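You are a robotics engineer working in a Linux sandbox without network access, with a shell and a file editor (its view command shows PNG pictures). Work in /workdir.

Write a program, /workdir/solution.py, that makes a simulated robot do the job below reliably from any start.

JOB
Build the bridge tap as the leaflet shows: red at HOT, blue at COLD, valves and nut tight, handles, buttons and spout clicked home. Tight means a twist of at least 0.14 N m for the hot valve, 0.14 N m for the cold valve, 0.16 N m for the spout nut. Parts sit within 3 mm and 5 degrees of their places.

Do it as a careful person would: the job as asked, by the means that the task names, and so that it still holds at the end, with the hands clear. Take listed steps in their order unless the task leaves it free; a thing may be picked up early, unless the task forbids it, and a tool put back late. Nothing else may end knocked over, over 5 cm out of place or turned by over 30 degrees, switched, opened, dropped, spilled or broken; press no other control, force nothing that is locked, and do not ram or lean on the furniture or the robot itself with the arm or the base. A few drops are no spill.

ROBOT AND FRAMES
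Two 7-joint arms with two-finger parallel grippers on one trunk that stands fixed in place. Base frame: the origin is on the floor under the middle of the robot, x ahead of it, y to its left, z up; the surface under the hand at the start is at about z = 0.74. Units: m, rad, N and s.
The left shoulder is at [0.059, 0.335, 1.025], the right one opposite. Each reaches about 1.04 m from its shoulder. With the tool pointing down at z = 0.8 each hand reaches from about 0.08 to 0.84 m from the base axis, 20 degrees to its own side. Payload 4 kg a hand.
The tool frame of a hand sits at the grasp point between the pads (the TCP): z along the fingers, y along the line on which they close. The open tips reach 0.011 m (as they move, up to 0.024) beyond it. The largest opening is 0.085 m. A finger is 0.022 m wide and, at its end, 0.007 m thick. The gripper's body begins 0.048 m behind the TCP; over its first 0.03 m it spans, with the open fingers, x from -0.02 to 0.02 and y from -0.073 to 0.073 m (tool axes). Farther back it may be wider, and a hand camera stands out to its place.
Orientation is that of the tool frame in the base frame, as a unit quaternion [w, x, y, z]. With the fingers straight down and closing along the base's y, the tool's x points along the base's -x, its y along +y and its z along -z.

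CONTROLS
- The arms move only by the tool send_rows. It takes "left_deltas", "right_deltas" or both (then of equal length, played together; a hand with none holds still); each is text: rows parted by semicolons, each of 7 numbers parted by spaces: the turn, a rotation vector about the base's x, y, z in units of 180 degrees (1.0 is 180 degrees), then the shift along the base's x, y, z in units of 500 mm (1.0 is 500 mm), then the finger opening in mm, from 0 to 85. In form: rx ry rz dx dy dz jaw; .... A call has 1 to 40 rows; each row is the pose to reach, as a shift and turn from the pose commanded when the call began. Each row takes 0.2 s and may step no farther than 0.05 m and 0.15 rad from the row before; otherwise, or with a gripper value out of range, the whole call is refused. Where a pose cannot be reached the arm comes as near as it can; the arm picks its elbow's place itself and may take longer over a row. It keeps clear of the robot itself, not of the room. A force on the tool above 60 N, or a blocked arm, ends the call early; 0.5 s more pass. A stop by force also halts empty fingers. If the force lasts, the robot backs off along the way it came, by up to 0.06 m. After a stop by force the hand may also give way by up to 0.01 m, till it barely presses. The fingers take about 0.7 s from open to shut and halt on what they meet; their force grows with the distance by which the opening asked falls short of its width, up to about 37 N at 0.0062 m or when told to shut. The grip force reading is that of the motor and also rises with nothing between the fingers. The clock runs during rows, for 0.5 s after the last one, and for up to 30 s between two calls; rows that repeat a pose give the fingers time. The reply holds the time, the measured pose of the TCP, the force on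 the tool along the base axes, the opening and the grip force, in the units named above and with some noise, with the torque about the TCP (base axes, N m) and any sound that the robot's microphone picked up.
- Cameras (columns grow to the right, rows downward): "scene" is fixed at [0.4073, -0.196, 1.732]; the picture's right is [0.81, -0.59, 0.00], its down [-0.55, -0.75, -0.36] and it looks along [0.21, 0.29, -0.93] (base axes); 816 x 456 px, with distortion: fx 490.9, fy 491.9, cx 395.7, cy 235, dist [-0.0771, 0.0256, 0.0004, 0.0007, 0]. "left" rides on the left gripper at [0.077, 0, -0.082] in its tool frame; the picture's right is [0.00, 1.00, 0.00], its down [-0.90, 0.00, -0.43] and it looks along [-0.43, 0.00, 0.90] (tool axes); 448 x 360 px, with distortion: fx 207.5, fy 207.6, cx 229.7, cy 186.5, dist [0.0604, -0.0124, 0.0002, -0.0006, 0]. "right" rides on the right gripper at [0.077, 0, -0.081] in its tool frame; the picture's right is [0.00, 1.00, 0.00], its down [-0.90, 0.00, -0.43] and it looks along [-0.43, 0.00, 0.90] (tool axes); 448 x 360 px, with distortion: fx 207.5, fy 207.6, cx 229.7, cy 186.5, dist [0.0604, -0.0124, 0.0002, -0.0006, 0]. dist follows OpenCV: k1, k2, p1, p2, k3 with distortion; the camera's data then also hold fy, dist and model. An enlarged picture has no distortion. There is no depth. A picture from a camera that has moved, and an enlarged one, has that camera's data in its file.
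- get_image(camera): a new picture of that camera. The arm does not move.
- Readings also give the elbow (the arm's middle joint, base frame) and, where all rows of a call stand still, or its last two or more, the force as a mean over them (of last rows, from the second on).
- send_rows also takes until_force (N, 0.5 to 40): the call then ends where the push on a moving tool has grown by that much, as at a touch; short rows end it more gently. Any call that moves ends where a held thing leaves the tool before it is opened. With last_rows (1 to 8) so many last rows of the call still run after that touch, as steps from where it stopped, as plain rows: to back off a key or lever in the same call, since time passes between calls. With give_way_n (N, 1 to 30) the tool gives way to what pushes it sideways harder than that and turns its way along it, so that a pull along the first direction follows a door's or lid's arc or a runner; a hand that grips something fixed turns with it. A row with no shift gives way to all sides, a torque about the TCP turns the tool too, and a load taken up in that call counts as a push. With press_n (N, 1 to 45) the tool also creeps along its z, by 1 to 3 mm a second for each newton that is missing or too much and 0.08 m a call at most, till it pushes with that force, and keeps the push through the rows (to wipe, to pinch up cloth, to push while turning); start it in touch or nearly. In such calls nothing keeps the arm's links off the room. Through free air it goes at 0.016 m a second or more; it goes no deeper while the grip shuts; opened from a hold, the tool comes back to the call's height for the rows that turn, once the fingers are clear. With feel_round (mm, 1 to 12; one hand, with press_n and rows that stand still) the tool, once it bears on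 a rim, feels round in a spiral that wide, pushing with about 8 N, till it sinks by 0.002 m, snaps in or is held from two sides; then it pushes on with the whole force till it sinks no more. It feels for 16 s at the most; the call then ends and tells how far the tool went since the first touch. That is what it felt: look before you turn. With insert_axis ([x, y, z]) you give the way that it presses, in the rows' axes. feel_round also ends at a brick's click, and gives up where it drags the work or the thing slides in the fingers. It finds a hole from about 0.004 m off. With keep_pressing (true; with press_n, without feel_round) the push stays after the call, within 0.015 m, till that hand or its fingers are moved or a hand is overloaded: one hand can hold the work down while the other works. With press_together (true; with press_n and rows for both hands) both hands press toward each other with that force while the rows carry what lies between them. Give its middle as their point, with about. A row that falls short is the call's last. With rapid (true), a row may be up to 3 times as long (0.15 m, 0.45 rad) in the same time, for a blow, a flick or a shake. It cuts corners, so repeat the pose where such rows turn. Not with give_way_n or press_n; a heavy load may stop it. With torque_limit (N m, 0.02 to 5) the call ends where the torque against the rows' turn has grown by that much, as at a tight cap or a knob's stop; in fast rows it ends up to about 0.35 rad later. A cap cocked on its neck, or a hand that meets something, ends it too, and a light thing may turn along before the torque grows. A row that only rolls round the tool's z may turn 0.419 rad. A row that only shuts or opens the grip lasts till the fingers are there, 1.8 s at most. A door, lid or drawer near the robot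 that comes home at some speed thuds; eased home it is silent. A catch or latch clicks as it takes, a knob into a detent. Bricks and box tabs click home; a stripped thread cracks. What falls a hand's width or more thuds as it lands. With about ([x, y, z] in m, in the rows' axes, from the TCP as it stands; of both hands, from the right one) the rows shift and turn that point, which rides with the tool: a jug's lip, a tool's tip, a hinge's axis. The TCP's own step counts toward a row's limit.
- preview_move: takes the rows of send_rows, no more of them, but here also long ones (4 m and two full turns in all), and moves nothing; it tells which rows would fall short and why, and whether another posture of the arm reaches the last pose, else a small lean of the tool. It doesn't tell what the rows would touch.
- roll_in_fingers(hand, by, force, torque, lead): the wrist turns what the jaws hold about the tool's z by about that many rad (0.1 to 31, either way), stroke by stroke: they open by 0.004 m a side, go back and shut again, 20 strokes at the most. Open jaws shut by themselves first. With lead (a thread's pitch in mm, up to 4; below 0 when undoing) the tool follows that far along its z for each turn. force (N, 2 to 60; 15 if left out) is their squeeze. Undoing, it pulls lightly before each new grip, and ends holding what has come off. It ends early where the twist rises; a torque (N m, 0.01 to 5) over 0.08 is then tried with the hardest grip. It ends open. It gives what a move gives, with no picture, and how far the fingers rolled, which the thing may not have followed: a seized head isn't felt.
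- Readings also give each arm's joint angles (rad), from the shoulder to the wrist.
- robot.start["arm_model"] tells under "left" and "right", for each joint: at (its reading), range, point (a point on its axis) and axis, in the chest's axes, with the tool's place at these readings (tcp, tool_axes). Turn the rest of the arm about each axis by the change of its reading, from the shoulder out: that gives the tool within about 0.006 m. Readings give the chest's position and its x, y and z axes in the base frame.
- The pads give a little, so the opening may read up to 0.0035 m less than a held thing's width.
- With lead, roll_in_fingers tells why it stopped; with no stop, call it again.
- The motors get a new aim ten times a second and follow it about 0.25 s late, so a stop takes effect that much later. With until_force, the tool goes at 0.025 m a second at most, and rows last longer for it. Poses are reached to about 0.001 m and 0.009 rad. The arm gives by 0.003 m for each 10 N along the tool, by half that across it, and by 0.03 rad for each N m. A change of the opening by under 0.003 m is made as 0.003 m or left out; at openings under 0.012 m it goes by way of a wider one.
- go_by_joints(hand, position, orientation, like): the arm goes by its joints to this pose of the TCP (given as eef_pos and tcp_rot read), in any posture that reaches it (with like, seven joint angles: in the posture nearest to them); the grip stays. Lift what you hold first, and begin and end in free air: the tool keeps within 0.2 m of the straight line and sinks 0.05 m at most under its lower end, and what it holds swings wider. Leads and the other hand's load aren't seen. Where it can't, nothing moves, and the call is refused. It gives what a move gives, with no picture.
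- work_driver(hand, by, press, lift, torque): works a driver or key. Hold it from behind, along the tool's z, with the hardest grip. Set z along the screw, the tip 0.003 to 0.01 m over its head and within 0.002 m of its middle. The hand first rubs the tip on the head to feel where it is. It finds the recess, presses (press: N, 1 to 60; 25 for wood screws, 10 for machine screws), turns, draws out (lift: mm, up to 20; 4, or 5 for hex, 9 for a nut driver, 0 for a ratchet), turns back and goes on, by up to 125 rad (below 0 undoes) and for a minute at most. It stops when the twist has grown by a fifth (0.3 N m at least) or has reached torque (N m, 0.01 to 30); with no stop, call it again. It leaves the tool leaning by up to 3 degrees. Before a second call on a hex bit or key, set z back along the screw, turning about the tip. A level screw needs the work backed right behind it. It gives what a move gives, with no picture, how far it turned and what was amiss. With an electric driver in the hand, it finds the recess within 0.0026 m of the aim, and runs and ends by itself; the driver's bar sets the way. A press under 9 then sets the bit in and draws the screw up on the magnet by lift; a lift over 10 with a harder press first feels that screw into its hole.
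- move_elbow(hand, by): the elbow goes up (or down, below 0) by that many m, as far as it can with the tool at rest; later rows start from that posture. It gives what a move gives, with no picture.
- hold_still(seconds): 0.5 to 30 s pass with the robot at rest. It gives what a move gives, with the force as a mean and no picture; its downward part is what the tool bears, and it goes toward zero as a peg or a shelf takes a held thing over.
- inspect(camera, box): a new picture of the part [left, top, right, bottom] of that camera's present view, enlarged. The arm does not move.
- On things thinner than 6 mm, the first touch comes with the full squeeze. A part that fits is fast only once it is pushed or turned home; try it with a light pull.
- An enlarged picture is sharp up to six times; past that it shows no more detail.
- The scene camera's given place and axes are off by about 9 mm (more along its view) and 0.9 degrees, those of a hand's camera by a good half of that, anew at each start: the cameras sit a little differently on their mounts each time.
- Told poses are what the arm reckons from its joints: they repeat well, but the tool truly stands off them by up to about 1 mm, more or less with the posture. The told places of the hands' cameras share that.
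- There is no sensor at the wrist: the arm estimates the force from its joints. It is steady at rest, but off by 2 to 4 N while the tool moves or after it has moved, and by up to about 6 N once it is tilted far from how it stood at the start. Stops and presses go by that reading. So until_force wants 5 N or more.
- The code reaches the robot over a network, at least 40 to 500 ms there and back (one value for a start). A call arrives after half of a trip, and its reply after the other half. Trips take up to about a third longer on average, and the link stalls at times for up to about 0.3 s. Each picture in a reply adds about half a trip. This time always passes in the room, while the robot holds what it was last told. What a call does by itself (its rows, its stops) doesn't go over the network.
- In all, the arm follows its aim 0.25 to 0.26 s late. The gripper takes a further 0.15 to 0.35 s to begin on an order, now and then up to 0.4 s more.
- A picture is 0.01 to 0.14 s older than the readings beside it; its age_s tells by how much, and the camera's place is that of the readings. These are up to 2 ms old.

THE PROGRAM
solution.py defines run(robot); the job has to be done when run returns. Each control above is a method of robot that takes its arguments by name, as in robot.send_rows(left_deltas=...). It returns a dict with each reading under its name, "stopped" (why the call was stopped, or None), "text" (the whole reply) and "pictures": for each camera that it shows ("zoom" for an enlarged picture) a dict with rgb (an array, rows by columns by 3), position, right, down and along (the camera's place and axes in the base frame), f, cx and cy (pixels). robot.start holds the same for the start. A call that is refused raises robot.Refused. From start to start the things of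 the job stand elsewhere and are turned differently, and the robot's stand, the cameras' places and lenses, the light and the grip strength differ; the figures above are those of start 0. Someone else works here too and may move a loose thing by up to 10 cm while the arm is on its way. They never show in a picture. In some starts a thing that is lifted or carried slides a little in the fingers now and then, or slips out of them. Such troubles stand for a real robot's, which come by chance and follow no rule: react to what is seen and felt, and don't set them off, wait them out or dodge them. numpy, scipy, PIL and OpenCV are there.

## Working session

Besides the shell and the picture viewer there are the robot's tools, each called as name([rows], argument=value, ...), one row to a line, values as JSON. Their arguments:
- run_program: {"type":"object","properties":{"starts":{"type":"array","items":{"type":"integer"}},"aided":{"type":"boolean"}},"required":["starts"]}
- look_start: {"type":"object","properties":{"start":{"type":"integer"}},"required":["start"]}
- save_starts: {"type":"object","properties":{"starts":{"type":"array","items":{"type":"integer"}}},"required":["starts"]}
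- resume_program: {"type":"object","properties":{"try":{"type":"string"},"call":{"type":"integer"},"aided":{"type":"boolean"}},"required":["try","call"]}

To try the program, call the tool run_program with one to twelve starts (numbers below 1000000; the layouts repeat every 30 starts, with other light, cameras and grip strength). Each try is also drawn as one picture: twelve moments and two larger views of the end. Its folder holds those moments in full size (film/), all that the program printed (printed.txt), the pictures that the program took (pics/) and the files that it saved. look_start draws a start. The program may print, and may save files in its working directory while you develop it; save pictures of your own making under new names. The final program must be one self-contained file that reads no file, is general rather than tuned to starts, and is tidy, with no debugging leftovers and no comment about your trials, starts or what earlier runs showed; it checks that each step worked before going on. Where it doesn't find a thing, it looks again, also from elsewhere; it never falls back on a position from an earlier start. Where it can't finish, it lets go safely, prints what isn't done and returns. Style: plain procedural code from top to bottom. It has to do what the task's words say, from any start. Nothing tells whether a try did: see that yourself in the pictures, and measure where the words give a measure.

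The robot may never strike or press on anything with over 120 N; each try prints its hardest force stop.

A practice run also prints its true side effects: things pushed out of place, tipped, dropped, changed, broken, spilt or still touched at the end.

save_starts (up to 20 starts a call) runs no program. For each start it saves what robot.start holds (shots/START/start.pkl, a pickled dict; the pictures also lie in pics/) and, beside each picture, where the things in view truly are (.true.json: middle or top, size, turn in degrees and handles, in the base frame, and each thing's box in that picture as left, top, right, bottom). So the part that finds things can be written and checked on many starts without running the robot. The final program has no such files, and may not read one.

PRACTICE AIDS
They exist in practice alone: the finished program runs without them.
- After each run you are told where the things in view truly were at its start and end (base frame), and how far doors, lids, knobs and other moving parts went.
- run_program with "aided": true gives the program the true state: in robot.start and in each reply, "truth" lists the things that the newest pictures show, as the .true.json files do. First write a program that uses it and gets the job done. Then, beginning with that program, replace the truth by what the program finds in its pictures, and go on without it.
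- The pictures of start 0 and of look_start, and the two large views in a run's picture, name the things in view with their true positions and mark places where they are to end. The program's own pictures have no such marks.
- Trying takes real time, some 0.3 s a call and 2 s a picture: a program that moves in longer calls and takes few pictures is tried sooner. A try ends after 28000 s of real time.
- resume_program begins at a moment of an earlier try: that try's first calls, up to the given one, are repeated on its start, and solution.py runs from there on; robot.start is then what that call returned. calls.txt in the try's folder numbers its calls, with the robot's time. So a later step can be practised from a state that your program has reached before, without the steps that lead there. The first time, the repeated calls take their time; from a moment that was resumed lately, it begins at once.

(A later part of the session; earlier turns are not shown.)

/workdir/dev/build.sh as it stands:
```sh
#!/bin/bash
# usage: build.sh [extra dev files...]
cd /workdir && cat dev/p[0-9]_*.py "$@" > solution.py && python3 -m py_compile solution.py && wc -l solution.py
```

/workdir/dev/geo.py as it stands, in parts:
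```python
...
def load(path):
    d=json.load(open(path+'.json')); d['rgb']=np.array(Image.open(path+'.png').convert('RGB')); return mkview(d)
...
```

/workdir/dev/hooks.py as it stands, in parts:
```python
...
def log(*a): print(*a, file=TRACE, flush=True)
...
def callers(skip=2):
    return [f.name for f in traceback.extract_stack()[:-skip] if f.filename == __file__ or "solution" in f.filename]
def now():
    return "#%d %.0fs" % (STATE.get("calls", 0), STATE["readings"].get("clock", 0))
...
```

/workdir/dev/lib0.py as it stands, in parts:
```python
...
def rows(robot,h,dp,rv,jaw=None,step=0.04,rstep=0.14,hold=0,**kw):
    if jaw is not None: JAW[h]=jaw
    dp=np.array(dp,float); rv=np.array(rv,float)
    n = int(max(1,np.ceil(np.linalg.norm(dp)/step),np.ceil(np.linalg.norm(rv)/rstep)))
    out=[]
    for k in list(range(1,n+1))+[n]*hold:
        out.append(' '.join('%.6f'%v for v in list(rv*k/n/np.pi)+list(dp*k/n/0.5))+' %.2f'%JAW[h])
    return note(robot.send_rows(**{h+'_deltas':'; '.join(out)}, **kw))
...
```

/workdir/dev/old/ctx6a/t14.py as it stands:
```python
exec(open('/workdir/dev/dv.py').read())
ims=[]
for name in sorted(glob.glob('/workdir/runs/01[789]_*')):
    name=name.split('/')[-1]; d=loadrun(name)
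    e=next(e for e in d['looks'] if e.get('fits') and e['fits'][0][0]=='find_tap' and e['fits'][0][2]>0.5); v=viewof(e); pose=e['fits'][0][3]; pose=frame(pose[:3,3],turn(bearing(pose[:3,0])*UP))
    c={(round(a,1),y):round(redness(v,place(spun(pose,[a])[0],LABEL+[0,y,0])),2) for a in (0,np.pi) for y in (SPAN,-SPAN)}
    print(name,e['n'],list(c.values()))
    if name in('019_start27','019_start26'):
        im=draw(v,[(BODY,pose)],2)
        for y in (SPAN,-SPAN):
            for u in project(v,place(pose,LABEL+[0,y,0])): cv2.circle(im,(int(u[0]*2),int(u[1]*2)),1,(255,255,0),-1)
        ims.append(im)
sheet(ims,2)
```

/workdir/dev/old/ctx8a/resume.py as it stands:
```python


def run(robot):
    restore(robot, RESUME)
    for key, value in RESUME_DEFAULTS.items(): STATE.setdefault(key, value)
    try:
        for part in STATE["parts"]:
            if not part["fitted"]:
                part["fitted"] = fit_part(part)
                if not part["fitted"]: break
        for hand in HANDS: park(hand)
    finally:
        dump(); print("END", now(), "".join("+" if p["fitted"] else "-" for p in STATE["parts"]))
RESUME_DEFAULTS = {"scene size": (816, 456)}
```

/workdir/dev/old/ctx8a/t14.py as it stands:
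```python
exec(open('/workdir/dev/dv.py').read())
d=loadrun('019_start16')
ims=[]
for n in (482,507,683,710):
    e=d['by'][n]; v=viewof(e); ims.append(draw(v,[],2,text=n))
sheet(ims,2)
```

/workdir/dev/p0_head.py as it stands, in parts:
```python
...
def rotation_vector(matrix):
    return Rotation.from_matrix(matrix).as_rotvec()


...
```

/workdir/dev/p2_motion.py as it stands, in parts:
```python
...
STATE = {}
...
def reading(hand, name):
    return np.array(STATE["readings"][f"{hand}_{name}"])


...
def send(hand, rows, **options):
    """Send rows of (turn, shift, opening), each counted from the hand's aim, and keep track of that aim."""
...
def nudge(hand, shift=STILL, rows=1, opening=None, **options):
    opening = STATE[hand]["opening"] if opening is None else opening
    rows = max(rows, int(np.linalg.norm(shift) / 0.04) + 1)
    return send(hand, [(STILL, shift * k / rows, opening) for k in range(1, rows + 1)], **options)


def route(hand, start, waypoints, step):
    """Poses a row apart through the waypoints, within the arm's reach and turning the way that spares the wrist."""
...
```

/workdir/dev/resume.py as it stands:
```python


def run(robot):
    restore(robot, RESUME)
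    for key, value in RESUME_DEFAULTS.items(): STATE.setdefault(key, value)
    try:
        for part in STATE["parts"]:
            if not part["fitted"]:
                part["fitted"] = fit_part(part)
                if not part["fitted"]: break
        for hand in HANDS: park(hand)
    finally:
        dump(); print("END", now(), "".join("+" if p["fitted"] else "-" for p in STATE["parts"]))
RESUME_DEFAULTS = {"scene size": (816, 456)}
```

```bash
cd /workdir; cat dev/t14.py; ls dev; ls runs | tail -60 | tr '\n' ' '
```

```text
"""plan availability for random lying poses: t14.py K count"""
exec(open('/workdir/dev/dv.py').read())
from scipy.spatial import cKDTree
def setup(k):
    STATE.clear(); STATE.update(pickle.load(open('/workdir/runs/022_start30/state_%d.pkl'%k,'rb')))
    S0=pickle.load(open('/workdir/runs/022_start30/state_0.pkl','rb'))
    STATE['board']=np.min(STATE['homes'],0)[:2]-0.06,np.max(STATE['homes'],0)[:2]+0.06; STATE['wood']=[wood_round(p['kind'],p['pose']) for p in S0['parts'] if holder(p['kind'],p['pose'])]
    return STATE['parts'][k]
TILTS={'valve':[90,97],'shroud':[0,90,180,180],'ring':[0],'nut':[0,90,180],'handle':[0,35,180,150],'button':[46,90,180]}
def rest_at(kind,axes,xy):
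    g=STATE['tap'][2,3]; p=frame((*xy,0),axes); p=shifted(p,-(axes@CENTRES[kind])*[1,1,0]); c=place(p,SKINS[kind]); l=local(STATE['tap'],c)
    on=np.mean((abs(l[:,0])<0.065)&(abs(l[:,1])<0.12))
    if 0<on<0.7: return None
    return shifted(p,(g+0.012*(on>0)-c[:,2].min())*UP)
def sample_pose(part,rng):
    kind=part['kind']; tree=cKDTree(obstacles(part))
    while True:
        if kind=='spout': axes=turn(rng.uniform(0,6.28)*UP)@turn([rng.choice([-1.57,1.57]),0,0])
        else: axes=turn(rng.uniform(0,6.28)*UP)@turn([0,np.radians(rng.choice(TILTS[kind])),0])@turn(rng.uniform(0,6.28)*UP)
        p=rest_at(kind,axes,rng.uniform(*([[0.59,-0.17],[0.78,0.21]] if 'near' in sys.argv else [[0.54,-0.32],[0.83,0.32]])))
        if p is None: continue
        c=place(p,SKINS[kind]); c=c[c[:,2]>c[:,2].min()+0.006]
        if tree.query(c)[0].min()>0.0035: return p
if __name__=='__main__':
  for k in map(int,sys.argv[1].split(',')):
    part=setup(k); rng=np.random.default_rng(k); res={}; t=time.time(); tmax=0
    for i in range(int(sys.argv[2])):
        pose=part['pose']=sample_pose(part,rng); part['missed']=[]; t1=time.time()
        tilt=int(round(np.degrees(np.arccos(np.clip(pose[2,2],-1,1)))))
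        plan=plan_grasp(part,proper_grips,delivery_cost)
        if plan:
            r='direct'
            if part['kind']=='spout': r+=' sq' if best_delivery(plan[0],part,plan[1],obstacles(part))[1]==0 else ' askew'
        else:
            plan=plan_grasp(part,any_grips)
            if not plan: r='NONE'; print('[%d'%tilt,*(centre_of(part['kind'],pose)*1e3).round().astype(int),'b%d]'%np.degrees(bearing(pose[:3,2])),end=' ')
            else:
                part['held']=np.linalg.inv(plan[1]); part['jaws']=plan[2]; rel=plan_release(plan[0],part)
                if rel is None: r='norelease'
                else:
                    new=rel@part['held']; r='pinch'
                    part['pose']=new; r+=' ok' if plan_grasp(part,proper_grips,delivery_cost) else ' again'
        tmax=max(tmax,time.time()-t1)
        res[(tilt,r)]=res.get((tilt,r),0)+1
    print(part['kind'],sorted(res.items()),'%.0fs max %.0f'%(time.time()-t,tmax),flush=True)
build.sh
cal1.py
cal2.py
dims.py
drops.py
dv.py
e1.py
ed.py
geo.py
hooks.py
lib0.py
mont.py
old
p0_head.py
p1_vision.py
p2_motion.py
p3_tap.py
p4_plan.py
p5_survey.py
p6_steps.py
p7_fast.py
p8_run.py
refine.py
refine2.py
refine3.py
refine4.py
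refine5.py
refine6.py
reg.py
resume.py
scenes.pkl
t1.py
t10.py
t11.py
t12.py
t13.py
t14.py
t15.py
t16.py
t17.py
t18.py
t19.py
t2.py
t20.py
t3.py
t4.py
t5.py
t6.py
t7.py
t8.py
t9.py
tr.py
which.py
x1.py
x2.py
x3.py
x4.py
x5.py
x6.py
019_start20 019_start22 019_start23 019_start24 019_start25 019_start26 019_start27 019_start28 020_start16 021_start16 022_start30 022_start31 022_start32 022_start33 022_start34 022_start35 022_start36 022_start37 022_start38 022_start39 022_start40 022_start41 023_start100 023_start101 023_start102 023_start103 023_start104 023_start105 024_start106 024_start107 024_start108 024_start109 024_start110 024_start111 024_start112 024_start113 024_start114 024_start115 024_start116 024_start117 025_start114 026_start114 027_start120 027_start121 027_start122 027_start123 027_start124 027_start125 028_start126 028_start127 028_start128 028_start129 028_start130 028_start131 028_start132 028_start133 028_start134 028_start135 028_start136 028_start137 
```

```bash
cd /workdir; grep "^PART 10" runs/028_start12[678]/trace.txt runs/028_start135/trace.txt; awk '/^PART 10/,0' runs/028_start128/trace.txt | cut -c1-200; python3 - <<'E'
import pickle,numpy as np
d=pickle.load(open('/workdir/runs/028_start128/log.pkl','rb'))
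for e in d['log'][-32:]:
    a=e['arguments']; rows=[v for k,v in a.items() if k.endswith('deltas')]
    r=e['reply']
    print(e['n'],e['control'],len(rows[0].split(';')) if rows else '',[t for t in e['tag'] if t not in('send','nudge','go')][-2:],round(r.get('clock',0),1),r.get('right_eef_pos'),r.get('left_eef_pos'))
E
grep -l "spout" runs/0{19,22,24}*/printed.txt | head -3; grep -h "LOST.*spout" runs/02[248]*/trace.txt runs/019*/printed.txt runs/022*/printed.txt| cut -c1-160
```

```text
runs/028_start126/trace.txt:PART 10 spout None #384 760s
runs/028_start127/trace.txt:PART 10 spout None #381 765s
runs/028_start128/trace.txt:PART 10 spout None #372 748s
runs/028_start135/trace.txt:PART 10 spout None #398 697s
PART 10 spout None #372 748s
  plan proper_grips delivery_cost [0.014 0.021 0.033] ('right', 'lean 0.80 cam 0.72 tilt 0.82 twist -0.01') cpu 0.3
  close_look   #378 758s spout  q 0.86 [ 819.9 -130.2  753.8] tilt 2>80 yaw 89.6 
  sight_held1  #387 779s spout  q 0.76 [665.3   0.7 895.1] tilt 0>-0 yaw -179.7 
  sight_site   #387 779s site   q 0.81 [666.2  -0.3 751.7] tilt 0>0 yaw 0.1 
  press 8 foot ['62.2'] #391 788s right [0.6677, -0.0097, 0.8763] F [4.7, 2.7, 5.1] w 0.018
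  press 15 foot ['62.2'] #392 790s right [0.6678, -0.0098, 0.8762] F [3.6, 1.2, 12.5] w 0.018
  press 25 foot ['62.0'] #393 791s right [0.6679, -0.0099, 0.876] F [0.9, -1.9, 22.8] w 0.018
   ! #394 793s ['press', 'press'] {'heard': 'snap'}
  press 35 foot ['60.9'] #394 793s right [0.6678, -0.01, 0.8748] F [-3.6, -4.3, 32.6] w 0.018
  sight_placed #401 803s spout  q 0.73 [665.   -1.2 811.7] tilt 1>0 yaw 179.8 
371 send_rows 3 ['views_from', 'travel'] 748.3 [0.4801, -0.4197, 1.0055] [0.6238, 0.0921, 0.9302]
372 inspect  ['look', 'look'] 0 None None
373 send_rows 9 ['park', 'travel'] 751.6 [0.4803, -0.4194, 1.0055] [0.4782, 0.4186, 1.0043]
374 go_by_joints  ['scene_view', 'unwind'] 752.8 [0.4801, -0.4198, 1.0055] [0.4784, 0.4184, 1.0043]
375 go_by_joints  ['scene_view', 'unwind'] 754.0 [0.4802, -0.4199, 1.0055] [0.4783, 0.4183, 1.0043]
376 inspect  ['fit_part', 'scene_view'] 0 None None
377 send_rows 12 ['approach', 'travel'] 758.0 [0.7718, -0.1386, 0.8518] [0.4783, 0.4184, 1.0044]
378 inspect  ['look', 'look'] 0 None None
379 send_rows 5 ['close_on', 'go_exactly'] 760.4 [0.8111, -0.131, 0.8163] [0.4783, 0.4184, 1.0044]
380 send_rows 1 ['take', 'close_on'] 762.5 [0.8108, -0.1311, 0.8164] [0.4784, 0.4183, 1.0044]
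381 send_rows 4 ['bring', 'lift'] 764.2 [0.8098, -0.1303, 0.8555] [0.4784, 0.4183, 1.0043]
382 send_rows 18 ['line_up', 'travel'] 768.7 [0.6669, -0.0099, 0.9586] [0.4784, 0.4183, 1.0043]
383 send_rows 9 ['views_from', 'travel'] 771.4 [0.6672, -0.0099, 0.9591] [0.5423, 0.1102, 1.0472]
384 inspect  ['look', 'look'] 0 None None
385 send_rows 8 ['views_from', 'travel'] 774.4 [0.6672, -0.0097, 0.9591] [0.6432, 0.1644, 0.9766]
386 inspect  ['look', 'look'] 0 None None
387 send_rows 16 ['park', 'travel'] 778.9 [0.6671, -0.0096, 0.9591] [0.478, 0.4191, 1.0053]
388 send_rows 5 ['line_up', 'go_exactly'] 780.9 [0.668, -0.0095, 0.9071] [0.4781, 0.4192, 1.0053]
389 send_rows 2 ['line_up', 'go_exactly'] 782.1 [0.6671, -0.0104, 0.9071] [0.4781, 0.4192, 1.0052]
390 send_rows 15 ['press', 'press'] 785.9 [0.6678, -0.0096, 0.8763] [0.4779, 0.4192, 1.0053]
391 send_rows 5 ['press', 'press'] 787.7 [0.6677, -0.0097, 0.8763] [0.478, 0.4192, 1.0053]
392 send_rows 5 ['press', 'press'] 789.6 [0.6678, -0.0098, 0.8762] [0.4775, 0.4191, 1.0057]
393 send_rows 5 ['press', 'press'] 791.4 [0.6679, -0.0099, 0.876] [0.4773, 0.419, 1.0058]
394 send_rows 5 ['press', 'press'] 793.2 [0.6678, -0.01, 0.8748] [0.477, 0.4189, 1.006]
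395 send_rows 2 ['let_go', 'unload'] 794.5 [0.6678, -0.0098, 0.8749] [0.4778, 0.419, 1.0055]
396 send_rows 1 ['bring', 'let_go'] 796.3 [0.6678, -0.0098, 0.8749] [0.4778, 0.419, 1.0054]
397 send_rows 4 ['bring', 'let_go'] 798.0 [0.6787, -0.0519, 0.9121] [0.4779, 0.419, 1.0054]
398 send_rows 7 ['views_from', 'travel'] 800.3 [0.5428, -0.1078, 0.9904] [0.4778, 0.419, 1.0053]
399 inspect  ['look', 'look'] 0 None None
400 send_rows 8 ['views_from', 'travel'] 803.2 [0.6405, -0.1567, 0.9246] [0.4778, 0.4193, 1.0054]
401 inspect  ['look', 'look'] 0 None None
402 send_rows 16 ['park', 'travel'] 808.1 [0.4794, -0.4197, 1.0056] [0.4778, 0.419, 1.0054]
runs/019_start16/printed.txt
runs/019_start17/printed.txt
runs/019_start18/printed.txt
  LOST #436 751s spout [ 0.822 -0.074  0.826] ['put_down'] [0.0851, 0.0179]
  LOST #462 816s spout [ 0.652 -0.274  0.828] ['put_down'] [0.0851, 0.0179]
  LOST #487 909s spout [ 0.623 -0.272  0.749] ['put_down'] [0.0851, 0.0179]
  LOST #515 982s spout [ 0.561 -0.226  0.743] ['put_down'] [0.0851, 0.0179]
  LOST #554 1074s spout [ 0.562 -0.224  0.751] ['put_down'] [0.0851, 0.0179]
  LOST #586 1162s spout [ 0.623 -0.271  0.746] ['put_down'] [0.0851, 0.0179]
  LOST #612 1229s spout [ 0.623 -0.271  0.75 ] ['put_down'] [0.0851, 0.0179]
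  LOST #637 1294s spout [ 0.623 -0.271  0.745] ['put_down'] [0.0851, 0.0179]
  LOST #662 1358s spout [ 0.623 -0.271  0.75 ] ['put_down'] [0.0851, 0.0179]
  LOST #690 1429s spout [ 0.623 -0.271  0.752] ['put_down'] [0.0851, 0.0179]
  LOST #715 1492s spout [ 0.623 -0.271  0.75 ] ['put_down'] [0.0851, 0.0179]
  LOST #740 1556s spout [ 0.622 -0.271  0.749] ['put_down'] [0.0851, 0.0179]
  LOST #431 910s spout [0.613 0.    0.889] ['sight_placed'] [0.0852, 0.0852]
  LOST #414 780s spout [ 0.611 -0.001  0.89 ] ['sight_placed'] [0.0853, 0.0853]
  LOST #463 878s spout [0.609 0.    0.888] ['sight_placed'] [0.0851, 0.0851]
  LOST #431 797s spout [ 0.828 -0.08   0.856] ['put_down'] [0.0848, 0.018]
  LOST #453 858s spout [ 0.829 -0.108  0.765] ['lay_better'] [0.0848, 0.0852]
  LOST #465 919s spout [ 0.829 -0.108  0.765] ['lay_better'] [0.0848, 0.0852]
  LOST #477 969s spout [ 0.829 -0.108  0.765] ['lay_better'] [0.0848, 0.0852]
  LOST #507 1106s spout [ 0.829 -0.108  0.764] ['lay_better'] [0.0848, 0.0852]
  LOST #537 1237s spout [ 0.829 -0.108  0.764] ['lay_better'] [0.0848, 0.0852]
  LOST #549 1282s spout [ 0.829 -0.108  0.765] ['lay_better'] [0.0848, 0.0852]
  LOST #561 1331s spout [ 0.829 -0.108  0.765] ['lay_better'] [0.0848, 0.0852]
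  LOST #573 1374s spout [ 0.829 -0.108  0.764] ['lay_better'] [0.0848, 0.0852]
  LOST #585 1420s spout [ 0.829 -0.108  0.765] ['lay_better'] [0.0848, 0.0852]
  LOST #597 1468s spout [ 0.829 -0.108  0.764] ['lay_better'] [0.0848, 0.0852]
  LOST #609 1514s spout [ 0.827 -0.109  0.765] ['lay_better'] [0.0848, 0.0852]
  LOST #453 892s spout [ 0.611 -0.001  0.889] ['sight_placed'] [0.0846, 0.085]
  LOST #454 832s spout [ 0.827 -0.073  0.859] ['put_down'] [0.0853, 0.018]
  LOST #472 855s spout [ 0.824 -0.106  0.763] ['lay_better'] [0.0853, 0.0853]
  LOST #480 886s spout [ 0.824 -0.106  0.762] ['lay_better'] [0.0853, 0.0853]
  LOST #488 906s spout [ 0.824 -0.107  0.762] ['lay_better'] [0.0853, 0.0853]
  LOST #496 927s spout [ 0.824 -0.106  0.762] ['lay_better'] [0.0853, 0.0853]
  LOST #504 948s spout [ 0.824 -0.106  0.762] ['lay_better'] [0.0853, 0.0853]
  LOST #512 970s spout [ 0.824 -0.106  0.762] ['lay_better'] [0.0853, 0.0853]
  LOST #520 990s spout [ 0.824 -0.106  0.762] ['lay_better'] [0.0853, 0.0853]
  LOST #528 1011s spout [ 0.824 -0.106  0.762] ['lay_better'] [0.0853, 0.0853]
  LOST #536 1032s spout [ 0.824 -0.106  0.762] ['lay_better'] [0.0853, 0.0853]
  LOST #544 1053s spout [ 0.824 -0.106  0.762] ['lay_better'] [0.0853, 0.0853]
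  LOST #552 1074s spout [ 0.824 -0.107  0.762] ['lay_better'] [0.0853, 0.0853]
```

```bash
cd /workdir; for f in runs/024_*/trace.txt runs/028_*/trace.txt; do awk -v f=$f '/^PART 10/{p=1} p&&/SLID|LOST/{print f, $0}' $f; done | cut -c1-140; grep -n "PART 10" -A14 runs/022_start35/printed.txt | cut -c1-200
```

```text
runs/024_start106/trace.txt    SLID [ 1.4  0.2 -2.1] [ 0.6 -0.4 -0.3]
runs/024_start108/trace.txt    SLID [2.1 0.3 0.4] [ 0.4  0.  -0.8]
runs/024_start109/trace.txt    SLID [-0.1 -0.8 -2. ] [ 2.4 -1.5 -2.2]
runs/024_start110/trace.txt    SLID [ 0.3 -1.  -2. ] [-0.3 -0.1 -0. ]
runs/024_start112/trace.txt    SLID [-1.1 -0.9 -1.7] [ 1.5 -2.5 -2. ]
runs/024_start114/trace.txt    SLID [-0.2  0.4  1.5] [ 3.9 -0.8 -3.7]
runs/024_start115/trace.txt    SLID [ 0.7 -0.4 -0.7] [ 6.5 -1.4 -6.3]
runs/024_start116/trace.txt    SLID [-0.  -1.3 -3.1] [ 0.9  0.1 -0.8]
runs/028_start129/trace.txt    SLID [-1.7 -0.7  0.4] [-0.4  0.3 -0. ]
runs/028_start131/trace.txt    SLID [-1.3 -1.7  1.6] [-0.2  0.   0.1]
runs/028_start132/trace.txt    SLID [ 0.6  0.4 -1.8] [ 0.1 -0.7 -0.3]
runs/028_start133/trace.txt    SLID [ 2.   0.4 -3. ] [ 1.4  1.5 -1.2]
runs/028_start134/trace.txt    SLID [ 0.2 -0.4 -2.6] [ 3.8 -1.  -3.3]
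runs/028_start136/trace.txt    SLID [ 1.9  2.7 -0.1] [ 6.  -2.2 -5.6]
runs/028_start137/trace.txt    SLID [ 0.6 -0.5 -0.5] [ 3.3 -1.9 -3.3]
150:PART 10 spout None #423 762s
151-  plan True ('right', 'lean 0.80 cam 0.72 tilt 0.83 twist -0.03') cpu 0.3
152-  close_look   #429 770s spout  q 0.88 [ 819.9 -130.5  753.5] tilt 2>89 yaw 89.0 | [0.821, -0.074, 0.828] 0.748 y179.0 t2
153-  sight_held4  #438 788s spout  q 0.37 [677.7 -24.5 870.6] tilt 24>103 yaw 175.8 | [0.608, 0.001, 0.913] 0.831 y-82.0 t11
154-  sight_held4  #445 804s spout  q 0.41 [669.5  -2.2 854.7] tilt 15>120 yaw 178.5 | [0.609, 0.002, 0.914] 0.833 y-83.0 t12
155-  sight_held4  #452 821s spout  q 0.38 [668.    2.  853.5] tilt 13>124 yaw 175.1 | [0.608, 0.001, 0.915] 0.834 y-83.0 t13
156-   ! #454 832s ['bring', 'put_down'] {'stopped': "stopped in row 4 (right hand): the force on the tool changed by as much as was asked; the commanded pose now lies on the row's line, as far along 
157-  LOST #454 832s spout [ 0.827 -0.073  0.859] ['put_down'] [0.0853, 0.018]
158-  find_tap     #464 841s site   q 0.69 [665.8  -0.3 750.8] tilt 0>-0 yaw -0.1 | [0.666, 0.0, 0.792] 0.751 y-90.0 t0
159-  CHANGES #468 849s [[0.919, 0.085], [0.86, -0.101]]
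160-  CHANGES #468 849s [[0.853, -0.115], [0.698, 0.064], [0.644, 0.23], [0.598, -0.278]]
161-  best_pose    #472 855s spout  q 0.72 [ 834.1 -199.5  764.4] tilt 92>61 yaw 151.1 | [0.824, -0.105, 0.762] 0.747 y55.0 t92
162-  LOCATE #472 855s spout [ 0.86  -0.101  0.763] found cpu 20
163-  plan True None cpu 0.1
164-  plan False None cpu 0.1
```

run_program(starts=[16,24,35], aided=true)

```text
start 16: the program ran to its end; ended at 737 s after 412 calls; force stops 0; side effects: none; picture: runs/029_start16/film.png
truly, at the start (base frame, m): valve shroud middle [0.595, 0.27, 0.763], turned -90.0 degrees; valve shroud middle [0.675, 0.27, 0.763], turned -90.0 degrees; bearing ring middle [0.755, 0.27, 0.755], turned -90.0 degrees; hot valve middle [0.66, 0.18, 0.783], turned -90.0 degrees; hot handle middle [0.595, -0.28, 0.764], turned -90.0 degrees; hot button middle [0.765, 0.18, 0.775], turned -90.0 degrees; cold valve middle [0.595, 0.18, 0.783], turned -90.0 degrees; cold handle middle [0.695, -0.28, 0.764], turned -70.0 degrees; cold button middle [0.715, 0.18, 0.775], turned -90.0 degrees; spout nut middle [0.57, -0.185, 0.759], turned -90.0 degrees; swivel spout middle [0.82, -0.074, 0.828], turned 180.0 degrees; tap body middle [0.665, 0.0, 0.792], turned -90.0 degrees; tap board middle [0.685, 0.0, 0.761], turned -90.0 degrees
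truly, at the end (base frame, m): valve shroud middle [0.667, -0.075, 0.825], turned -120.0 degrees; valve shroud middle [0.667, 0.075, 0.825], turned -120.0 degrees; bearing ring middle [0.667, 0.0, 0.821], turned -120.0 degrees; hot valve middle [0.666, 0.075, 0.823], turned -104.0 degrees; hot handle middle [0.666, 0.075, 0.852], turned -90.0 degrees; hot button middle [0.666, 0.075, 0.867], turned -105.0 degrees; cold valve middle [0.666, -0.075, 0.823], turned -104.0 degrees; cold handle middle [0.666, -0.075, 0.852], turned -91.0 degrees; cold button middle [0.666, -0.075, 0.867], turned -135.0 degrees; spout nut middle [0.666, 0.0, 0.833], turned -75.0 degrees; swivel spout middle [0.612, 0.0, 0.889], turned -90.0 degrees
END #412 737s +++++++++++

start 24: the program ran to its end; ended at 720 s after 401 calls; force stops 0; side effects: none; picture: runs/029_start24/film.png
truly, at the start (base frame, m): valve shroud middle [0.595, 0.27, 0.763], turned -90.0 degrees; valve shroud middle [0.675, 0.27, 0.763], turned -90.0 degrees; bearing ring middle [0.755, 0.27, 0.755], turned -90.0 degrees; hot valve middle [0.66, 0.18, 0.783], turned -90.0 degrees; hot handle middle [0.595, -0.28, 0.764], turned -90.0 degrees; hot button middle [0.765, 0.18, 0.775], turned -90.0 degrees; cold valve middle [0.595, 0.18, 0.783], turned -90.0 degrees; cold handle middle [0.695, -0.28, 0.764], turned -70.0 degrees; cold button middle [0.715, 0.18, 0.775], turned -90.0 degrees; spout nut middle [0.57, -0.185, 0.759], turned -90.0 degrees; swivel spout middle [0.82, -0.073, 0.828], turned 180.0 degrees; tap body middle [0.665, 0.0, 0.792], turned -90.0 degrees; tap board middle [0.685, 0.0, 0.761], turned -90.0 degrees
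truly, at the end (base frame, m): valve shroud middle [0.666, -0.076, 0.825], turned -121.0 degrees; valve shroud middle [0.665, 0.075, 0.825], turned -120.0 degrees; bearing ring middle [0.665, 0.0, 0.821], turned -120.0 degrees; hot valve middle [0.666, 0.075, 0.823], turned -101.0 degrees; hot handle middle [0.666, 0.075, 0.852], turned -90.0 degrees; hot button middle [0.666, 0.075, 0.867], turned -105.0 degrees; cold valve middle [0.666, -0.075, 0.823], turned -105.0 degrees; cold handle middle [0.666, -0.075, 0.852], turned -90.0 degrees; cold button middle [0.666, -0.075, 0.867], turned -135.0 degrees; spout nut middle [0.666, 0.0, 0.833], turned -74.0 degrees; swivel spout middle [0.611, 0.0, 0.889], turned -90.0 degrees
END #401 720s +++++++++++

start 35: the program ran to its end; ended at 754 s after 407 calls; force stops 0; side effects: none; picture: runs/029_start35/film.png
truly, at the start (base frame, m): valve shroud middle [0.595, 0.27, 0.763], turned -90.0 degrees; valve shroud middle [0.675, 0.27, 0.763], turned -90.0 degrees; bearing ring middle [0.755, 0.27, 0.755], turned -90.0 degrees; hot valve middle [0.66, 0.18, 0.783], turned -90.0 degrees; hot handle middle [0.595, -0.28, 0.764], turned -90.0 degrees; hot button middle [0.765, 0.18, 0.775], turned -90.0 degrees; cold valve middle [0.595, 0.18, 0.783], turned -90.0 degrees; cold handle middle [0.695, -0.28, 0.764], turned -70.0 degrees; cold button middle [0.715, 0.18, 0.775], turned -90.0 degrees; spout nut middle [0.57, -0.185, 0.759], turned -90.0 degrees; swivel spout middle [0.82, -0.074, 0.828], turned 180.0 degrees; tap body middle [0.665, 0.0, 0.792], turned -90.0 degrees; tap board middle [0.685, 0.0, 0.761], turned -90.0 degrees
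truly, at the end (base frame, m): valve shroud middle [0.665, 0.075, 0.825], turned -127.0 degrees; valve shroud middle [0.666, -0.075, 0.825], turned -120.0 degrees; bearing ring middle [0.666, 0.0, 0.821], turned -120.0 degrees; hot valve middle [0.666, 0.075, 0.823], turned -87.0 degrees; hot handle middle [0.666, 0.075, 0.852], turned -90.0 degrees; hot button middle [0.666, 0.075, 0.867], turned -105.0 degrees; cold valve middle [0.666, -0.075, 0.823], turned -104.0 degrees; cold handle middle [0.666, -0.075, 0.852], turned -90.0 degrees; cold button middle [0.666, -0.075, 0.867], turned -131.0 degrees; spout nut middle [0.666, 0.0, 0.833], turned -75.0 degrees; swivel spout middle [0.611, 0.0, 0.889], turned -90.0 degrees
END #407 754s +++++++++++
```

```bash
cd /workdir; python3 dev/tr.py 029_start16,029_start24,029_start35 10; for s in 16 24 35; do grep "LOST\|SLID\|left the tool" runs/029_start$s/trace.txt | cut -c1-140; echo; done
```

```text
t16 10 spout None: P(r l0.80 c0.72 t0.82 w-0.00) look#390.85T[.821 -.074 .828 t2] held.80 site.77 p8(61.5) p15(61.4) p25(61.2) !#404 press, press heard: snap p35(60.5) placed.76
t24 10 spout None: P(r l0.80 c0.72 t0.82 w-0.01) look#377.86T[.821 -.074 .828 t2] held.73 site.83 p8(62.6) p15(62.6) p25(62.4) !#393 press, press heard: snap p35(61.1) placed.76
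t35 10 spout None: P(r l0.80 c0.72 t0.82 w-0.01) look#384.90T[.821 -.074 .828 t2] held.75 SLID [-0.2 -0.5 1.6] [ 0.3 -0.6 0. ] site.82 p8(61.6) p15(61.6) !#399 press, press heard: snap p25(60.5) placed.82


   SLID [-0.1  0.6  2. ] [ 0.7 -0.3  0.1]
   SLID [-0.2 -0.5  1.6] [ 0.3 -0.6  0. ]
```

```bash
cd /workdir; grep "^PART 10" runs/029_start24/trace.txt; cat > dev/slide.py <<'E'


# ================================================================ DEV ONLY: the spout slides in, or drops from, the fingers
_go = go
RNG = np.random.default_rng()
def go(hand, *waypoints, opening=None, step=0.04):
    c = callers()[-2:]
    part = next((p for p in STATE["parts"] if not p["fitted"]), None)
    if c == ["line_up", "travel"] and not part.get("dropped"):
        part["dropped"] = True
        arm = STATE[hand]
        poses = route(hand, arm["aim"], waypoints, step)[:36]
        k = int(RNG.integers(0, min(LAST_ROW, len(poses) - 3)))
        width = RNG.uniform(*WIDTHS); n = int(RNG.integers(3, 6))
        poses += [poses[-1]] * max(0, k + n + 3 - len(poses))
        aim = arm["aim"]
        rows = [(rotation_vector(p[:3, :3] @ aim[:3, :3].T), p[:3, 3] - aim[:3, 3], width if k <= i < k + n else 0) for i, p in enumerate(poses)]
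        send(hand, rows); nudge(hand, rows=3)
        log("  DROP", now(), part["kind"], "row", k, "of", len(poses), "width %.4f" % width, "rows", n, "now", reading(hand, "grip_width"))
        print("DROP row", k, "width %.4f" % width, "now", reading(hand, "grip_width"))
        return True
    return _go(hand, *waypoints, opening=opening, step=step)
E
cat > dev/which.py <<'E'
RESUME = "/workdir/runs/029_start24/state_10.pkl"
WIDTHS, LAST_ROW = (0.020, 0.022), 12
E
dev/build.sh dev/hooks.py dev/slide.py dev/resume.py dev/which.py
```

```text
PART 10 spout None #371 666s
1959 solution.py
```

resume_program(try="029_start24", call=371, aided=true)

```text
start 24: the program ran to its end; ended at 1262 s after 258 calls; force stops 0; side effects: none; picture: runs/030_start24/film.png
truly, at the start (base frame, m): valve shroud middle [0.595, 0.27, 0.763], turned -90.0 degrees; valve shroud middle [0.675, 0.27, 0.763], turned -90.0 degrees; bearing ring middle [0.755, 0.27, 0.755], turned -90.0 degrees; hot valve middle [0.66, 0.18, 0.783], turned -90.0 degrees; hot handle middle [0.595, -0.28, 0.764], turned -90.0 degrees; hot button middle [0.765, 0.18, 0.775], turned -90.0 degrees; cold valve middle [0.595, 0.18, 0.783], turned -90.0 degrees; cold handle middle [0.695, -0.28, 0.764], turned -70.0 degrees; cold button middle [0.715, 0.18, 0.775], turned -90.0 degrees; spout nut middle [0.57, -0.185, 0.759], turned -90.0 degrees; swivel spout middle [0.82, -0.073, 0.828], turned 180.0 degrees; tap body middle [0.665, 0.0, 0.792], turned -90.0 degrees; tap board middle [0.685, 0.0, 0.761], turned -90.0 degrees
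truly, at the end (base frame, m): valve shroud middle [0.627, -0.089, 0.825], turned -131.0 degrees; valve shroud middle [0.655, 0.057, 0.825], turned -130.0 degrees; bearing ring middle [0.64, -0.016, 0.821], turned -131.0 degrees; hot valve middle [0.655, 0.058, 0.823], turned -112.0 degrees; hot handle middle [0.655, 0.058, 0.852], turned -101.0 degrees; hot button middle [0.655, 0.058, 0.867], turned -116.0 degrees; cold valve middle [0.627, -0.089, 0.823], turned -112.0 degrees; cold handle middle [0.627, -0.09, 0.853], turned -131.0 degrees; cold button middle [0.627, -0.09, 0.868], turned -177.0 degrees; spout nut middle [0.641, -0.016, 0.833], turned -85.0 degrees; swivel spout middle [0.588, -0.006, 0.889], turned -101.0 degrees
truly, parts that move: hinge adjusting screw turns from 0 (shut) to 360 (open) degrees: 0 at the start, 0 to 0 on the way, 0 at the end
DROP row 3 width 0.0217 now 0.0
END #629 1262s +++++++++++
```

resume_program(try="029_start24", call=371, aided=true)

```text
start 24: the program ran to its end; ended at 818 s after 73 calls; force stops 0; side effects: none; picture: runs/031_start24/film.png
truly, at the start (base frame, m): valve shroud middle [0.595, 0.27, 0.763], turned -90.0 degrees; valve shroud middle [0.675, 0.27, 0.763], turned -90.0 degrees; bearing ring middle [0.755, 0.27, 0.755], turned -90.0 degrees; hot valve middle [0.66, 0.18, 0.783], turned -90.0 degrees; hot handle middle [0.595, -0.28, 0.764], turned -90.0 degrees; hot button middle [0.765, 0.18, 0.775], turned -90.0 degrees; cold valve middle [0.595, 0.18, 0.783], turned -90.0 degrees; cold handle middle [0.695, -0.28, 0.764], turned -70.0 degrees; cold button middle [0.715, 0.18, 0.775], turned -90.0 degrees; spout nut middle [0.57, -0.185, 0.759], turned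 -90.0 degrees; swivel spout middle [0.82, -0.073, 0.828], turned 180.0 degrees; tap body middle [0.665, 0.0, 0.792], turned -90.0 degrees; tap board middle [0.685, 0.0, 0.761], turned -90.0 degrees
truly, at the end (base frame, m): valve shroud middle [0.666, -0.076, 0.825], turned -120.0 degrees; valve shroud middle [0.665, 0.075, 0.825], turned -120.0 degrees; bearing ring middle [0.665, 0.0, 0.821], turned -120.0 degrees; hot handle middle [0.666, 0.075, 0.852], turned -90.0 degrees; hot button middle [0.666, 0.075, 0.867], turned -105.0 degrees; cold handle middle [0.666, -0.075, 0.852], turned -90.0 degrees; cold button middle [0.666, -0.075, 0.867], turned -135.0 degrees; spout nut middle [0.666, 0.0, 0.833], turned -74.0 degrees; swivel spout middle [0.611, 0.0, 0.889], turned -90.0 degrees
DROP row 8 width 0.0209 now 0.0
END #444 818s +++++++++++
```

resume_program(try="029_start24", call=371, aided=true)

```text
start 24: the program ran to its end; ended at 885 s after 96 calls; force stops 0; side effects: none; picture: runs/032_start24/film.png
truly, at the start (base frame, m): valve shroud middle [0.595, 0.27, 0.763], turned -90.0 degrees; valve shroud middle [0.675, 0.27, 0.763], turned -90.0 degrees; bearing ring middle [0.755, 0.27, 0.755], turned -90.0 degrees; hot valve middle [0.66, 0.18, 0.783], turned -90.0 degrees; hot handle middle [0.595, -0.28, 0.764], turned -90.0 degrees; hot button middle [0.765, 0.18, 0.775], turned -90.0 degrees; cold valve middle [0.595, 0.18, 0.783], turned -90.0 degrees; cold handle middle [0.695, -0.28, 0.764], turned -70.0 degrees; cold button middle [0.715, 0.18, 0.775], turned -90.0 degrees; spout nut middle [0.57, -0.185, 0.759], turned -90.0 degrees; swivel spout middle [0.82, -0.073, 0.828], turned 180.0 degrees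; tap body middle [0.665, 0.0, 0.792], turned -90.0 degrees; tap board middle [0.685, 0.0, 0.761], turned -90.0 degrees
truly, at the end (base frame, m): valve shroud middle [0.666, -0.076, 0.825], turned -120.0 degrees; valve shroud middle [0.665, 0.075, 0.825], turned -120.0 degrees; bearing ring middle [0.666, 0.0, 0.821], turned -120.0 degrees; hot handle middle [0.666, 0.075, 0.852], turned -90.0 degrees; hot button middle [0.666, 0.075, 0.867], turned -105.0 degrees; cold handle middle [0.666, -0.075, 0.852], turned -90.0 degrees; cold button middle [0.666, -0.075, 0.867], turned -135.0 degrees; spout nut middle [0.666, 0.0, 0.833], turned -74.0 degrees; swivel spout middle [0.611, 0.0, 0.889], turned -90.0 degrees
DROP row 3 width 0.0216 now 0.0
END #467 885s +++++++++++
```

```bash
cd /workdir; python3 dev/tr.py 030_start24,031_start24,032_start24 10 3000; grep -n "" runs/030_start24/trace.txt | cut -c1-210 | head -70
```

```text
t24 10 spout None: P(r l0.80 c0.72 t0.82 w-0.01) look#377.86T[.821 -.074 .828 t2] DROP LOST#382:bring b.51 b.40 no b.72 FOUND#398 P- PINCH(r l1.77 c0.42 t0.45 w-0.01) look#400.73T[.833 -.07 .758 t87] LOST#405:take !#407 park, travel heard: pop b.58 b.50 FOUND#417 b.46 b.44 no b.78 FOUND#429 P- PINCH(l l1.37 c-0.41 t0.45 w0.08) look#432.87T[.809 -.083 .761 t90] LOST#437:take b.55 b.72 FOUND#449 P- PINCH(r l1.52 c-0.15 t0.45 w-0.42) look#451.89T[.807 -.078 .761 t91] rel91 LOST#459:put_down b.58 b.50 FOUND#473 b.38 b.49 no b.63 b.65 FOUND#489 P(r l0.90 c0.78 t0.71 w2.59) look#491.80T[.655 -.302 .762 t91] held.79 site.42 p8(73.5) !#505 bring, set_in stopped: stopped in row 5 (right hand): it sank and bear p8(44.3) p15(44.0) p25(43.9) p35(43.8) p45(43.6) placed.20 placed.22 LOST#521:sight_placed b.72 FOUND#529 P- PINCH(r l1.06 c0.52 t0.75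 w0.67) look#531.55T[.613 .015 .795 t39] rel84 LOST#537:put_down b.65 b.70 FOUND#551 P(r l0.60 c-0.56 t1.02 w-0.73) look#553.76T[.591 -.254 .762 t92] held.79 SLID [ 0.6 -0.3 1.8] [-5.2 -0.9 -7.5] site.38 held.80 site.32 held.80 site.40 rel91 LOST#580:put_down find_tap.61 b.67 b.71 FOUND#602 P(r l0.70 c-0.64 t0.91 w-0.16) look#604.82T[.664 -.294 .762 t92] held.82 SLID [ 0.5 -0. 1.2] [-5.9 -0.1 -7.1] site.82 p8(62.1) p15(62.0) p25(61.9) !#619 press, press heard: snap p35(60.9) placed.71
t24 10 spout None: P(r l0.80 c0.72 t0.82 w-0.01) look#377.88T[.821 -.074 .828 t2] DROP LOST#382:bring b.73 FOUND#390 P- PINCH(r l1.73 c0.69 t0.30 w0.20) look#392.74T[.824 -.059 .758 t87] rel87 LOST#400:put_down b.59 b.68 FOUND#414 P(r l0.80 c-0.72 t0.82 w-0.50) look#416.82T[.596 -.249 .762 t92] held.81 SLID [ 2.3 -0.2 1.6] [-6. 0.4 -5.9] site.82 p8(62.3) p15(62.2) p25(62.0) !#435 press, press heard: snap p35(60.7) placed.77
t24 10 spout None: P(r l0.80 c0.72 t0.82 w-0.01) look#377.92T[.821 -.074 .828 t2] DROP LOST#382:bring b.48 b.39 no b.81 FOUND#398 P- PINCH(r l2.01 c0.90 t0.30 w0.28) look#400.90T[.857 -.125 .76 t99] rel90 LOST#405:put_down b.70 b.75 FOUND#419 P(r l0.80 c-0.72 t0.83 w-1.21) look#421.90T[.581 -.255 .762 t92] LOST#426:take b.70 b.71 FOUND#438 P(r l0.80 c-0.72 t0.83 w-1.20) look#440.79T[.581 -.255 .762 t92] held.78 SLID [ 1.8 -0.6 2.6] [-6.2 -1.1 -5.7] site.80 p8(62.1) p15(62.1) p25(61.9) !#458 press, press heard: snap p35(60.4) placed.76
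1:PART 10 spout None #371 666s
2:  plan proper_grips delivery_cost [0.014 0.021 0.033] ('right', 'lean 0.80 cam 0.72 tilt 0.82 twist -0.01') cpu 0.3
3:  close_look   #377 674s spout  q 0.86 [ 820.2 -130.4  752.2] tilt 2>93 yaw 89.2 | [0.821, -0.074, 0.828] 0.748 y180.0 t2
4:   ! #381 683s ['line_up', 'travel'] {'heard': 'thud'}
5:  DROP #382 684s spout row 3 of 18 width 0.0217 rows 5 now 0.0
6:  LOST #382 684s spout [0.611 0.001 0.917] ['bring'] [0.0848, 0.0]
7:  CHANGES #386 692s [[0.882, -0.106, 1.6]]
8:  CHANGES #386 692s [[0.882, -0.11, 1.0], [0.648, 0.245, 0.8], [0.595, -0.268, 0.7], [0.692, -0.015, 0.4]]
9:  best_pose    #390 698s spout  q 0.51 [605.4 -81.7 786.6] tilt 130>93 yaw 78.4 | [0.833, -0.07, 0.758] 0.738 y-38.0 t87
10:  best_pose    #394 712s spout  q 0.40 [604.8 -84.  787.3] tilt 132>90 yaw 84.8 | [0.833, -0.07, 0.758] 0.738 y-38.0 t87
11:  LOCATE #394 712s spout [0.611 0.001 0.917] none cpu 13
12:  best_pose    #398 723s spout  q 0.72 [ 882.  -151.2  750.1] tilt 89>85 yaw 175.4 | [0.833, -0.07, 0.758] 0.738 y-38.0 t87
13:  LOCATE #398 723s spout [ 0.822 -0.073  0.828] found cpu 6
14:  plan proper_grips delivery_cost None None cpu 0.1
15:  plan any_grips None [0.009 0.022 0.03 ] ('right', 'lean 1.77 cam 0.42 tilt 0.45 twist -0.01') cpu 1.1
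16:  close_look   #400 732s spout  q 0.73 [ 879.6 -152.2  750.1] tilt 87>85 yaw 174.8 | [0.833, -0.07, 0.758] 0.738 y-38.0 t87
17:  LOST #405 738s spout [ 0.833 -0.071  0.755] ['take'] [0.0848, 0.03]
18:   ! #407 742s ['park', 'travel'] {'heard': 'pop'}
19:  CHANGES #409 744s [[0.635, -0.069, 2.0], [0.87, -0.099, 1.5]]
20:  CHANGES #409 744s [[0.62, -0.063, 1.2], [0.868, -0.099, 1.1], [0.648, 0.243, 0.8], [0.595, -0.268, 0.7]]
21:  best_pose    #413 749s spout  q 0.58 [ 861.  -154.4  767.9] tilt 99>89 yaw 178.1 | [0.809, -0.083, 0.761] 0.747 y12.0 t90
22:  best_pose    #417 762s spout  q 0.50 [ 873.5 -153.5  759.5] tilt 98>97 yaw -173.8 | [0.809, -0.083, 0.761] 0.747 y12.0 t90
23:  LOCATE #417 762s spout [ 0.87  -0.099  0.763] found cpu 13
24:  best_pose    #421 774s spout  q 0.46 [570.3 -87.5 759. ] tilt 101>83 yaw 21.7 | [0.809, -0.083, 0.761] 0.747 y12.0 t90
25:  best_pose    #425 787s spout  q 0.44 [568.8 -96.8 767.2] tilt 116>81 yaw 71.0 | [0.809, -0.083, 0.761] 0.747 y12.0 t90
26:  LOCATE #425 787s spout [ 0.635 -0.069  0.763] none cpu 13
27:  best_pose    #429 799s spout  q 0.78 [ 871.8 -152.6  760.8] tilt 90>97 yaw -173.4 | [0.809, -0.083, 0.761] 0.747 y12.0 t90
28:  LOCATE #429 799s spout [ 0.833 -0.071  0.755] found cpu 5
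29:  plan proper_grips delivery_cost None None cpu 0.1
30:  plan any_grips None [0.009 0.022 0.03 ] ('left', 'lean 1.37 cam -0.41 tilt 0.45 twist 0.08') cpu 1.0
31:  close_look   #432 812s spout  q 0.87 [ 872.2 -152.1  760.8] tilt 90>97 yaw -173.4 | [0.809, -0.083, 0.761] 0.747 y12.0 t90
32:  LOST #437 818s spout [ 0.81  -0.082  0.753] ['take'] [0.0292, 0.0852]
33:  CHANGES #441 824s [[0.637, -0.069, 2.0], [0.87, -0.102, 1.5]]
34:  CHANGES #441 824s [[0.622, -0.065, 1.2], [0.662, -0.036, 1.2], [0.868, -0.101, 1.1], [0.648, 0.243, 0.8], [0.595, -0.268, 0.7]]
35:  best_pose    #445 830s spout  q 0.55 [ 872.8 -150.2  760.4] tilt 89>99 yaw -171.5 | [0.807, -0.078, 0.761] 0.747 y36.0 t91
36:  best_pose    #449 843s spout  q 0.72 [ 871.3 -145.1  763.3] tilt 91>99 yaw -171.5 | [0.807, -0.078, 0.761] 0.747 y36.0 t91
37:  LOCATE #449 843s spout [ 0.87  -0.102  0.763] found cpu 13
38:  plan proper_grips delivery_cost None None cpu 0.1
39:  plan any_grips None [0.009 0.022 0.03 ] ('right', 'lean 1.52 cam -0.15 tilt 0.45 twist -0.42') cpu 1.1
40:  close_look   #451 853s spout  q 0.89 [ 871.2 -145.8  760.2] tilt 90>99 yaw -171.2 | [0.807, -0.078, 0.761] 0.747 y36.0 t91
41:  release ('[ 749.  -272.9  765.7] tilt 91>159 yaw -110.5', 'tool tilt 0.45') cpu 0.2
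42:  LOST #459 868s spout [ 0.659 -0.296  0.749] ['put_down'] [0.0852, 0.0192]
43:  CHANGES #465 876s [[0.63, -0.071, 2.0], [0.645, -0.255, 1.4], [0.873, -0.123, 1.3], [0.889, 0.078, 0.8]]
44:  CHANGES #465 876s [[0.615, -0.066, 1.2], [0.65, 0.243, 0.8], [0.871, -0.118, 0.8], [0.624, -0.259, 0.7], [0.888, 0.061, 0.4]]
45:  best_pose    #469 882s spout  q 0.58 [ 751.3 -279.3  752.4] tilt 91>155 yaw -115.1 | [0.655, -0.302, 0.762] 0.747 y180.0 t91
46:  best_pose    #473 895s spout  q 0.50 [ 743.8 -286.2  721.5] tilt 74>155 yaw -114.4 | [0.655, -0.302, 0.762] 0.747 y180.0 t91
47:  LOCATE #473 895s spout [ 0.645 -0.255  0.763] found cpu 14
48:  best_pose    #477 907s spout  q 0.38 [598.5  58.4 763. ] tilt 100>-103 yaw -48.1 | [0.655, -0.302, 0.762] 0.747 y180.0 t91
49:  best_pose    #481 920s spout  q 0.49 [569.7 -92.6 775.5] tilt 122>81 yaw 75.1 | [0.655, -0.302, 0.762] 0.747 y180.0 t91
50:  LOCATE #481 920s spout [ 0.63  -0.071  0.763] none cpu 14
51:  best_pose    #485 933s spout  q 0.63 [ 747.9 -285.7  752.1] tilt 89>154 yaw -115.6 | [0.655, -0.302, 0.762] 0.747 y180.0 t91
52:  best_pose    #489 946s spout  q 0.65 [ 747.5 -285.7  765.4] tilt 92>155 yaw -115.0 | [0.655, -0.302, 0.762] 0.747 y180.0 t91
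53:  LOCATE #489 946s spout [ 0.659 -0.296  0.749] found cpu 14
54:  plan proper_grips delivery_cost [0.014 0.021 0.033] ('right', 'lean 0.90 cam 0.78 tilt 0.71 twist 2.59') cpu 0.2
55:  close_look   #491 957s spout  q 0.80 [ 746.8 -285.5  764.3] tilt 91>155 yaw -115.1 | [0.655, -0.302, 0.762] 0.747 y180.0 t91
56:  sight_held1  #501 976s spout  q 0.79 [665.6  -0.4 895.4] tilt 1>0 yaw 179.2 | [0.611, 0.001, 0.972] 0.894 y-91.0 t1
57:  sight_site   #501 976s site   q 0.42 [656.3  19.4 750.1] tilt 1>0 yaw -0.3 | [0.641, -0.016, 0.792] 0.751 y-101.0 t0
58:  press 8 foot ['73.5'] #504 984s right [0.6546, 0.0048, 0.8838] F [-3.6, -1.4, 6.0] w 0.018
59:   ! #505 990s ['bring', 'set_in'] {'stopped': 'stopped in row 5 (right hand): it sank and bears again, or is held from two sides'}
60:  press 8 foot ['44.3'] #506 993s right [0.6554, 0.0046, 0.855] F [-2.2, 0.1, 6.2] w 0.018
61:  press 15 foot ['44.0'] #507 995s right [0.6556, 0.0047, 0.8547] F [-4.0, -1.6, 13.1] w 0.018
62:  press 25 foot ['43.9'] #508 996s right [0.6556, 0.0046, 0.8545] F [-5.9, -2.6, 23.9] w 0.018
63:  press 35 foot ['43.8'] #509 998s right [0.6558, 0.0048, 0.8543] F [-8.3, -4.8, 33.7] w 0.018
64:  press 45 foot ['43.6'] #510 1000s right [0.6559, 0.0049, 0.8541] F [-10.6, -7.0, 43.4] w 0.018
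65:  sight_placed #519 1012s spout  q 0.20 [652.9  34.1 812.8] tilt 0>-0 yaw -176.7 | [0.613, 0.015, 0.795] 0.693 y-96.0 t39
66:  sight_placed #521 1014s spout  q 0.22 [656.   28.7 812.8] tilt 0>-0 yaw -176.7 | [0.613, 0.015, 0.795] 0.693 y-96.0 t39
67:  LOST #521 1014s spout [0.601 0.021 0.889] ['sight_placed'] [0.0852, 0.0848]
68:  CHANGES #525 1021s [[0.624, -0.065, 1.9], [0.873, -0.123, 1.3], [0.892, 0.08, 0.8]]
69:  CHANGES #525 1021s [[0.614, -0.028, 1.2], [0.648, 0.243, 0.8], [0.871, -0.118, 0.8], [0.595, -0.27, 0.6], [0.891, 0.066, 0.4]]
70:  best_pose    #529 1026s spout  q 0.72 [702.2  -0.1 769.3] tilt 40>159 yaw -177.4 | [0.613, 0.015, 0.795] 0.693 y-96.0 t39
```

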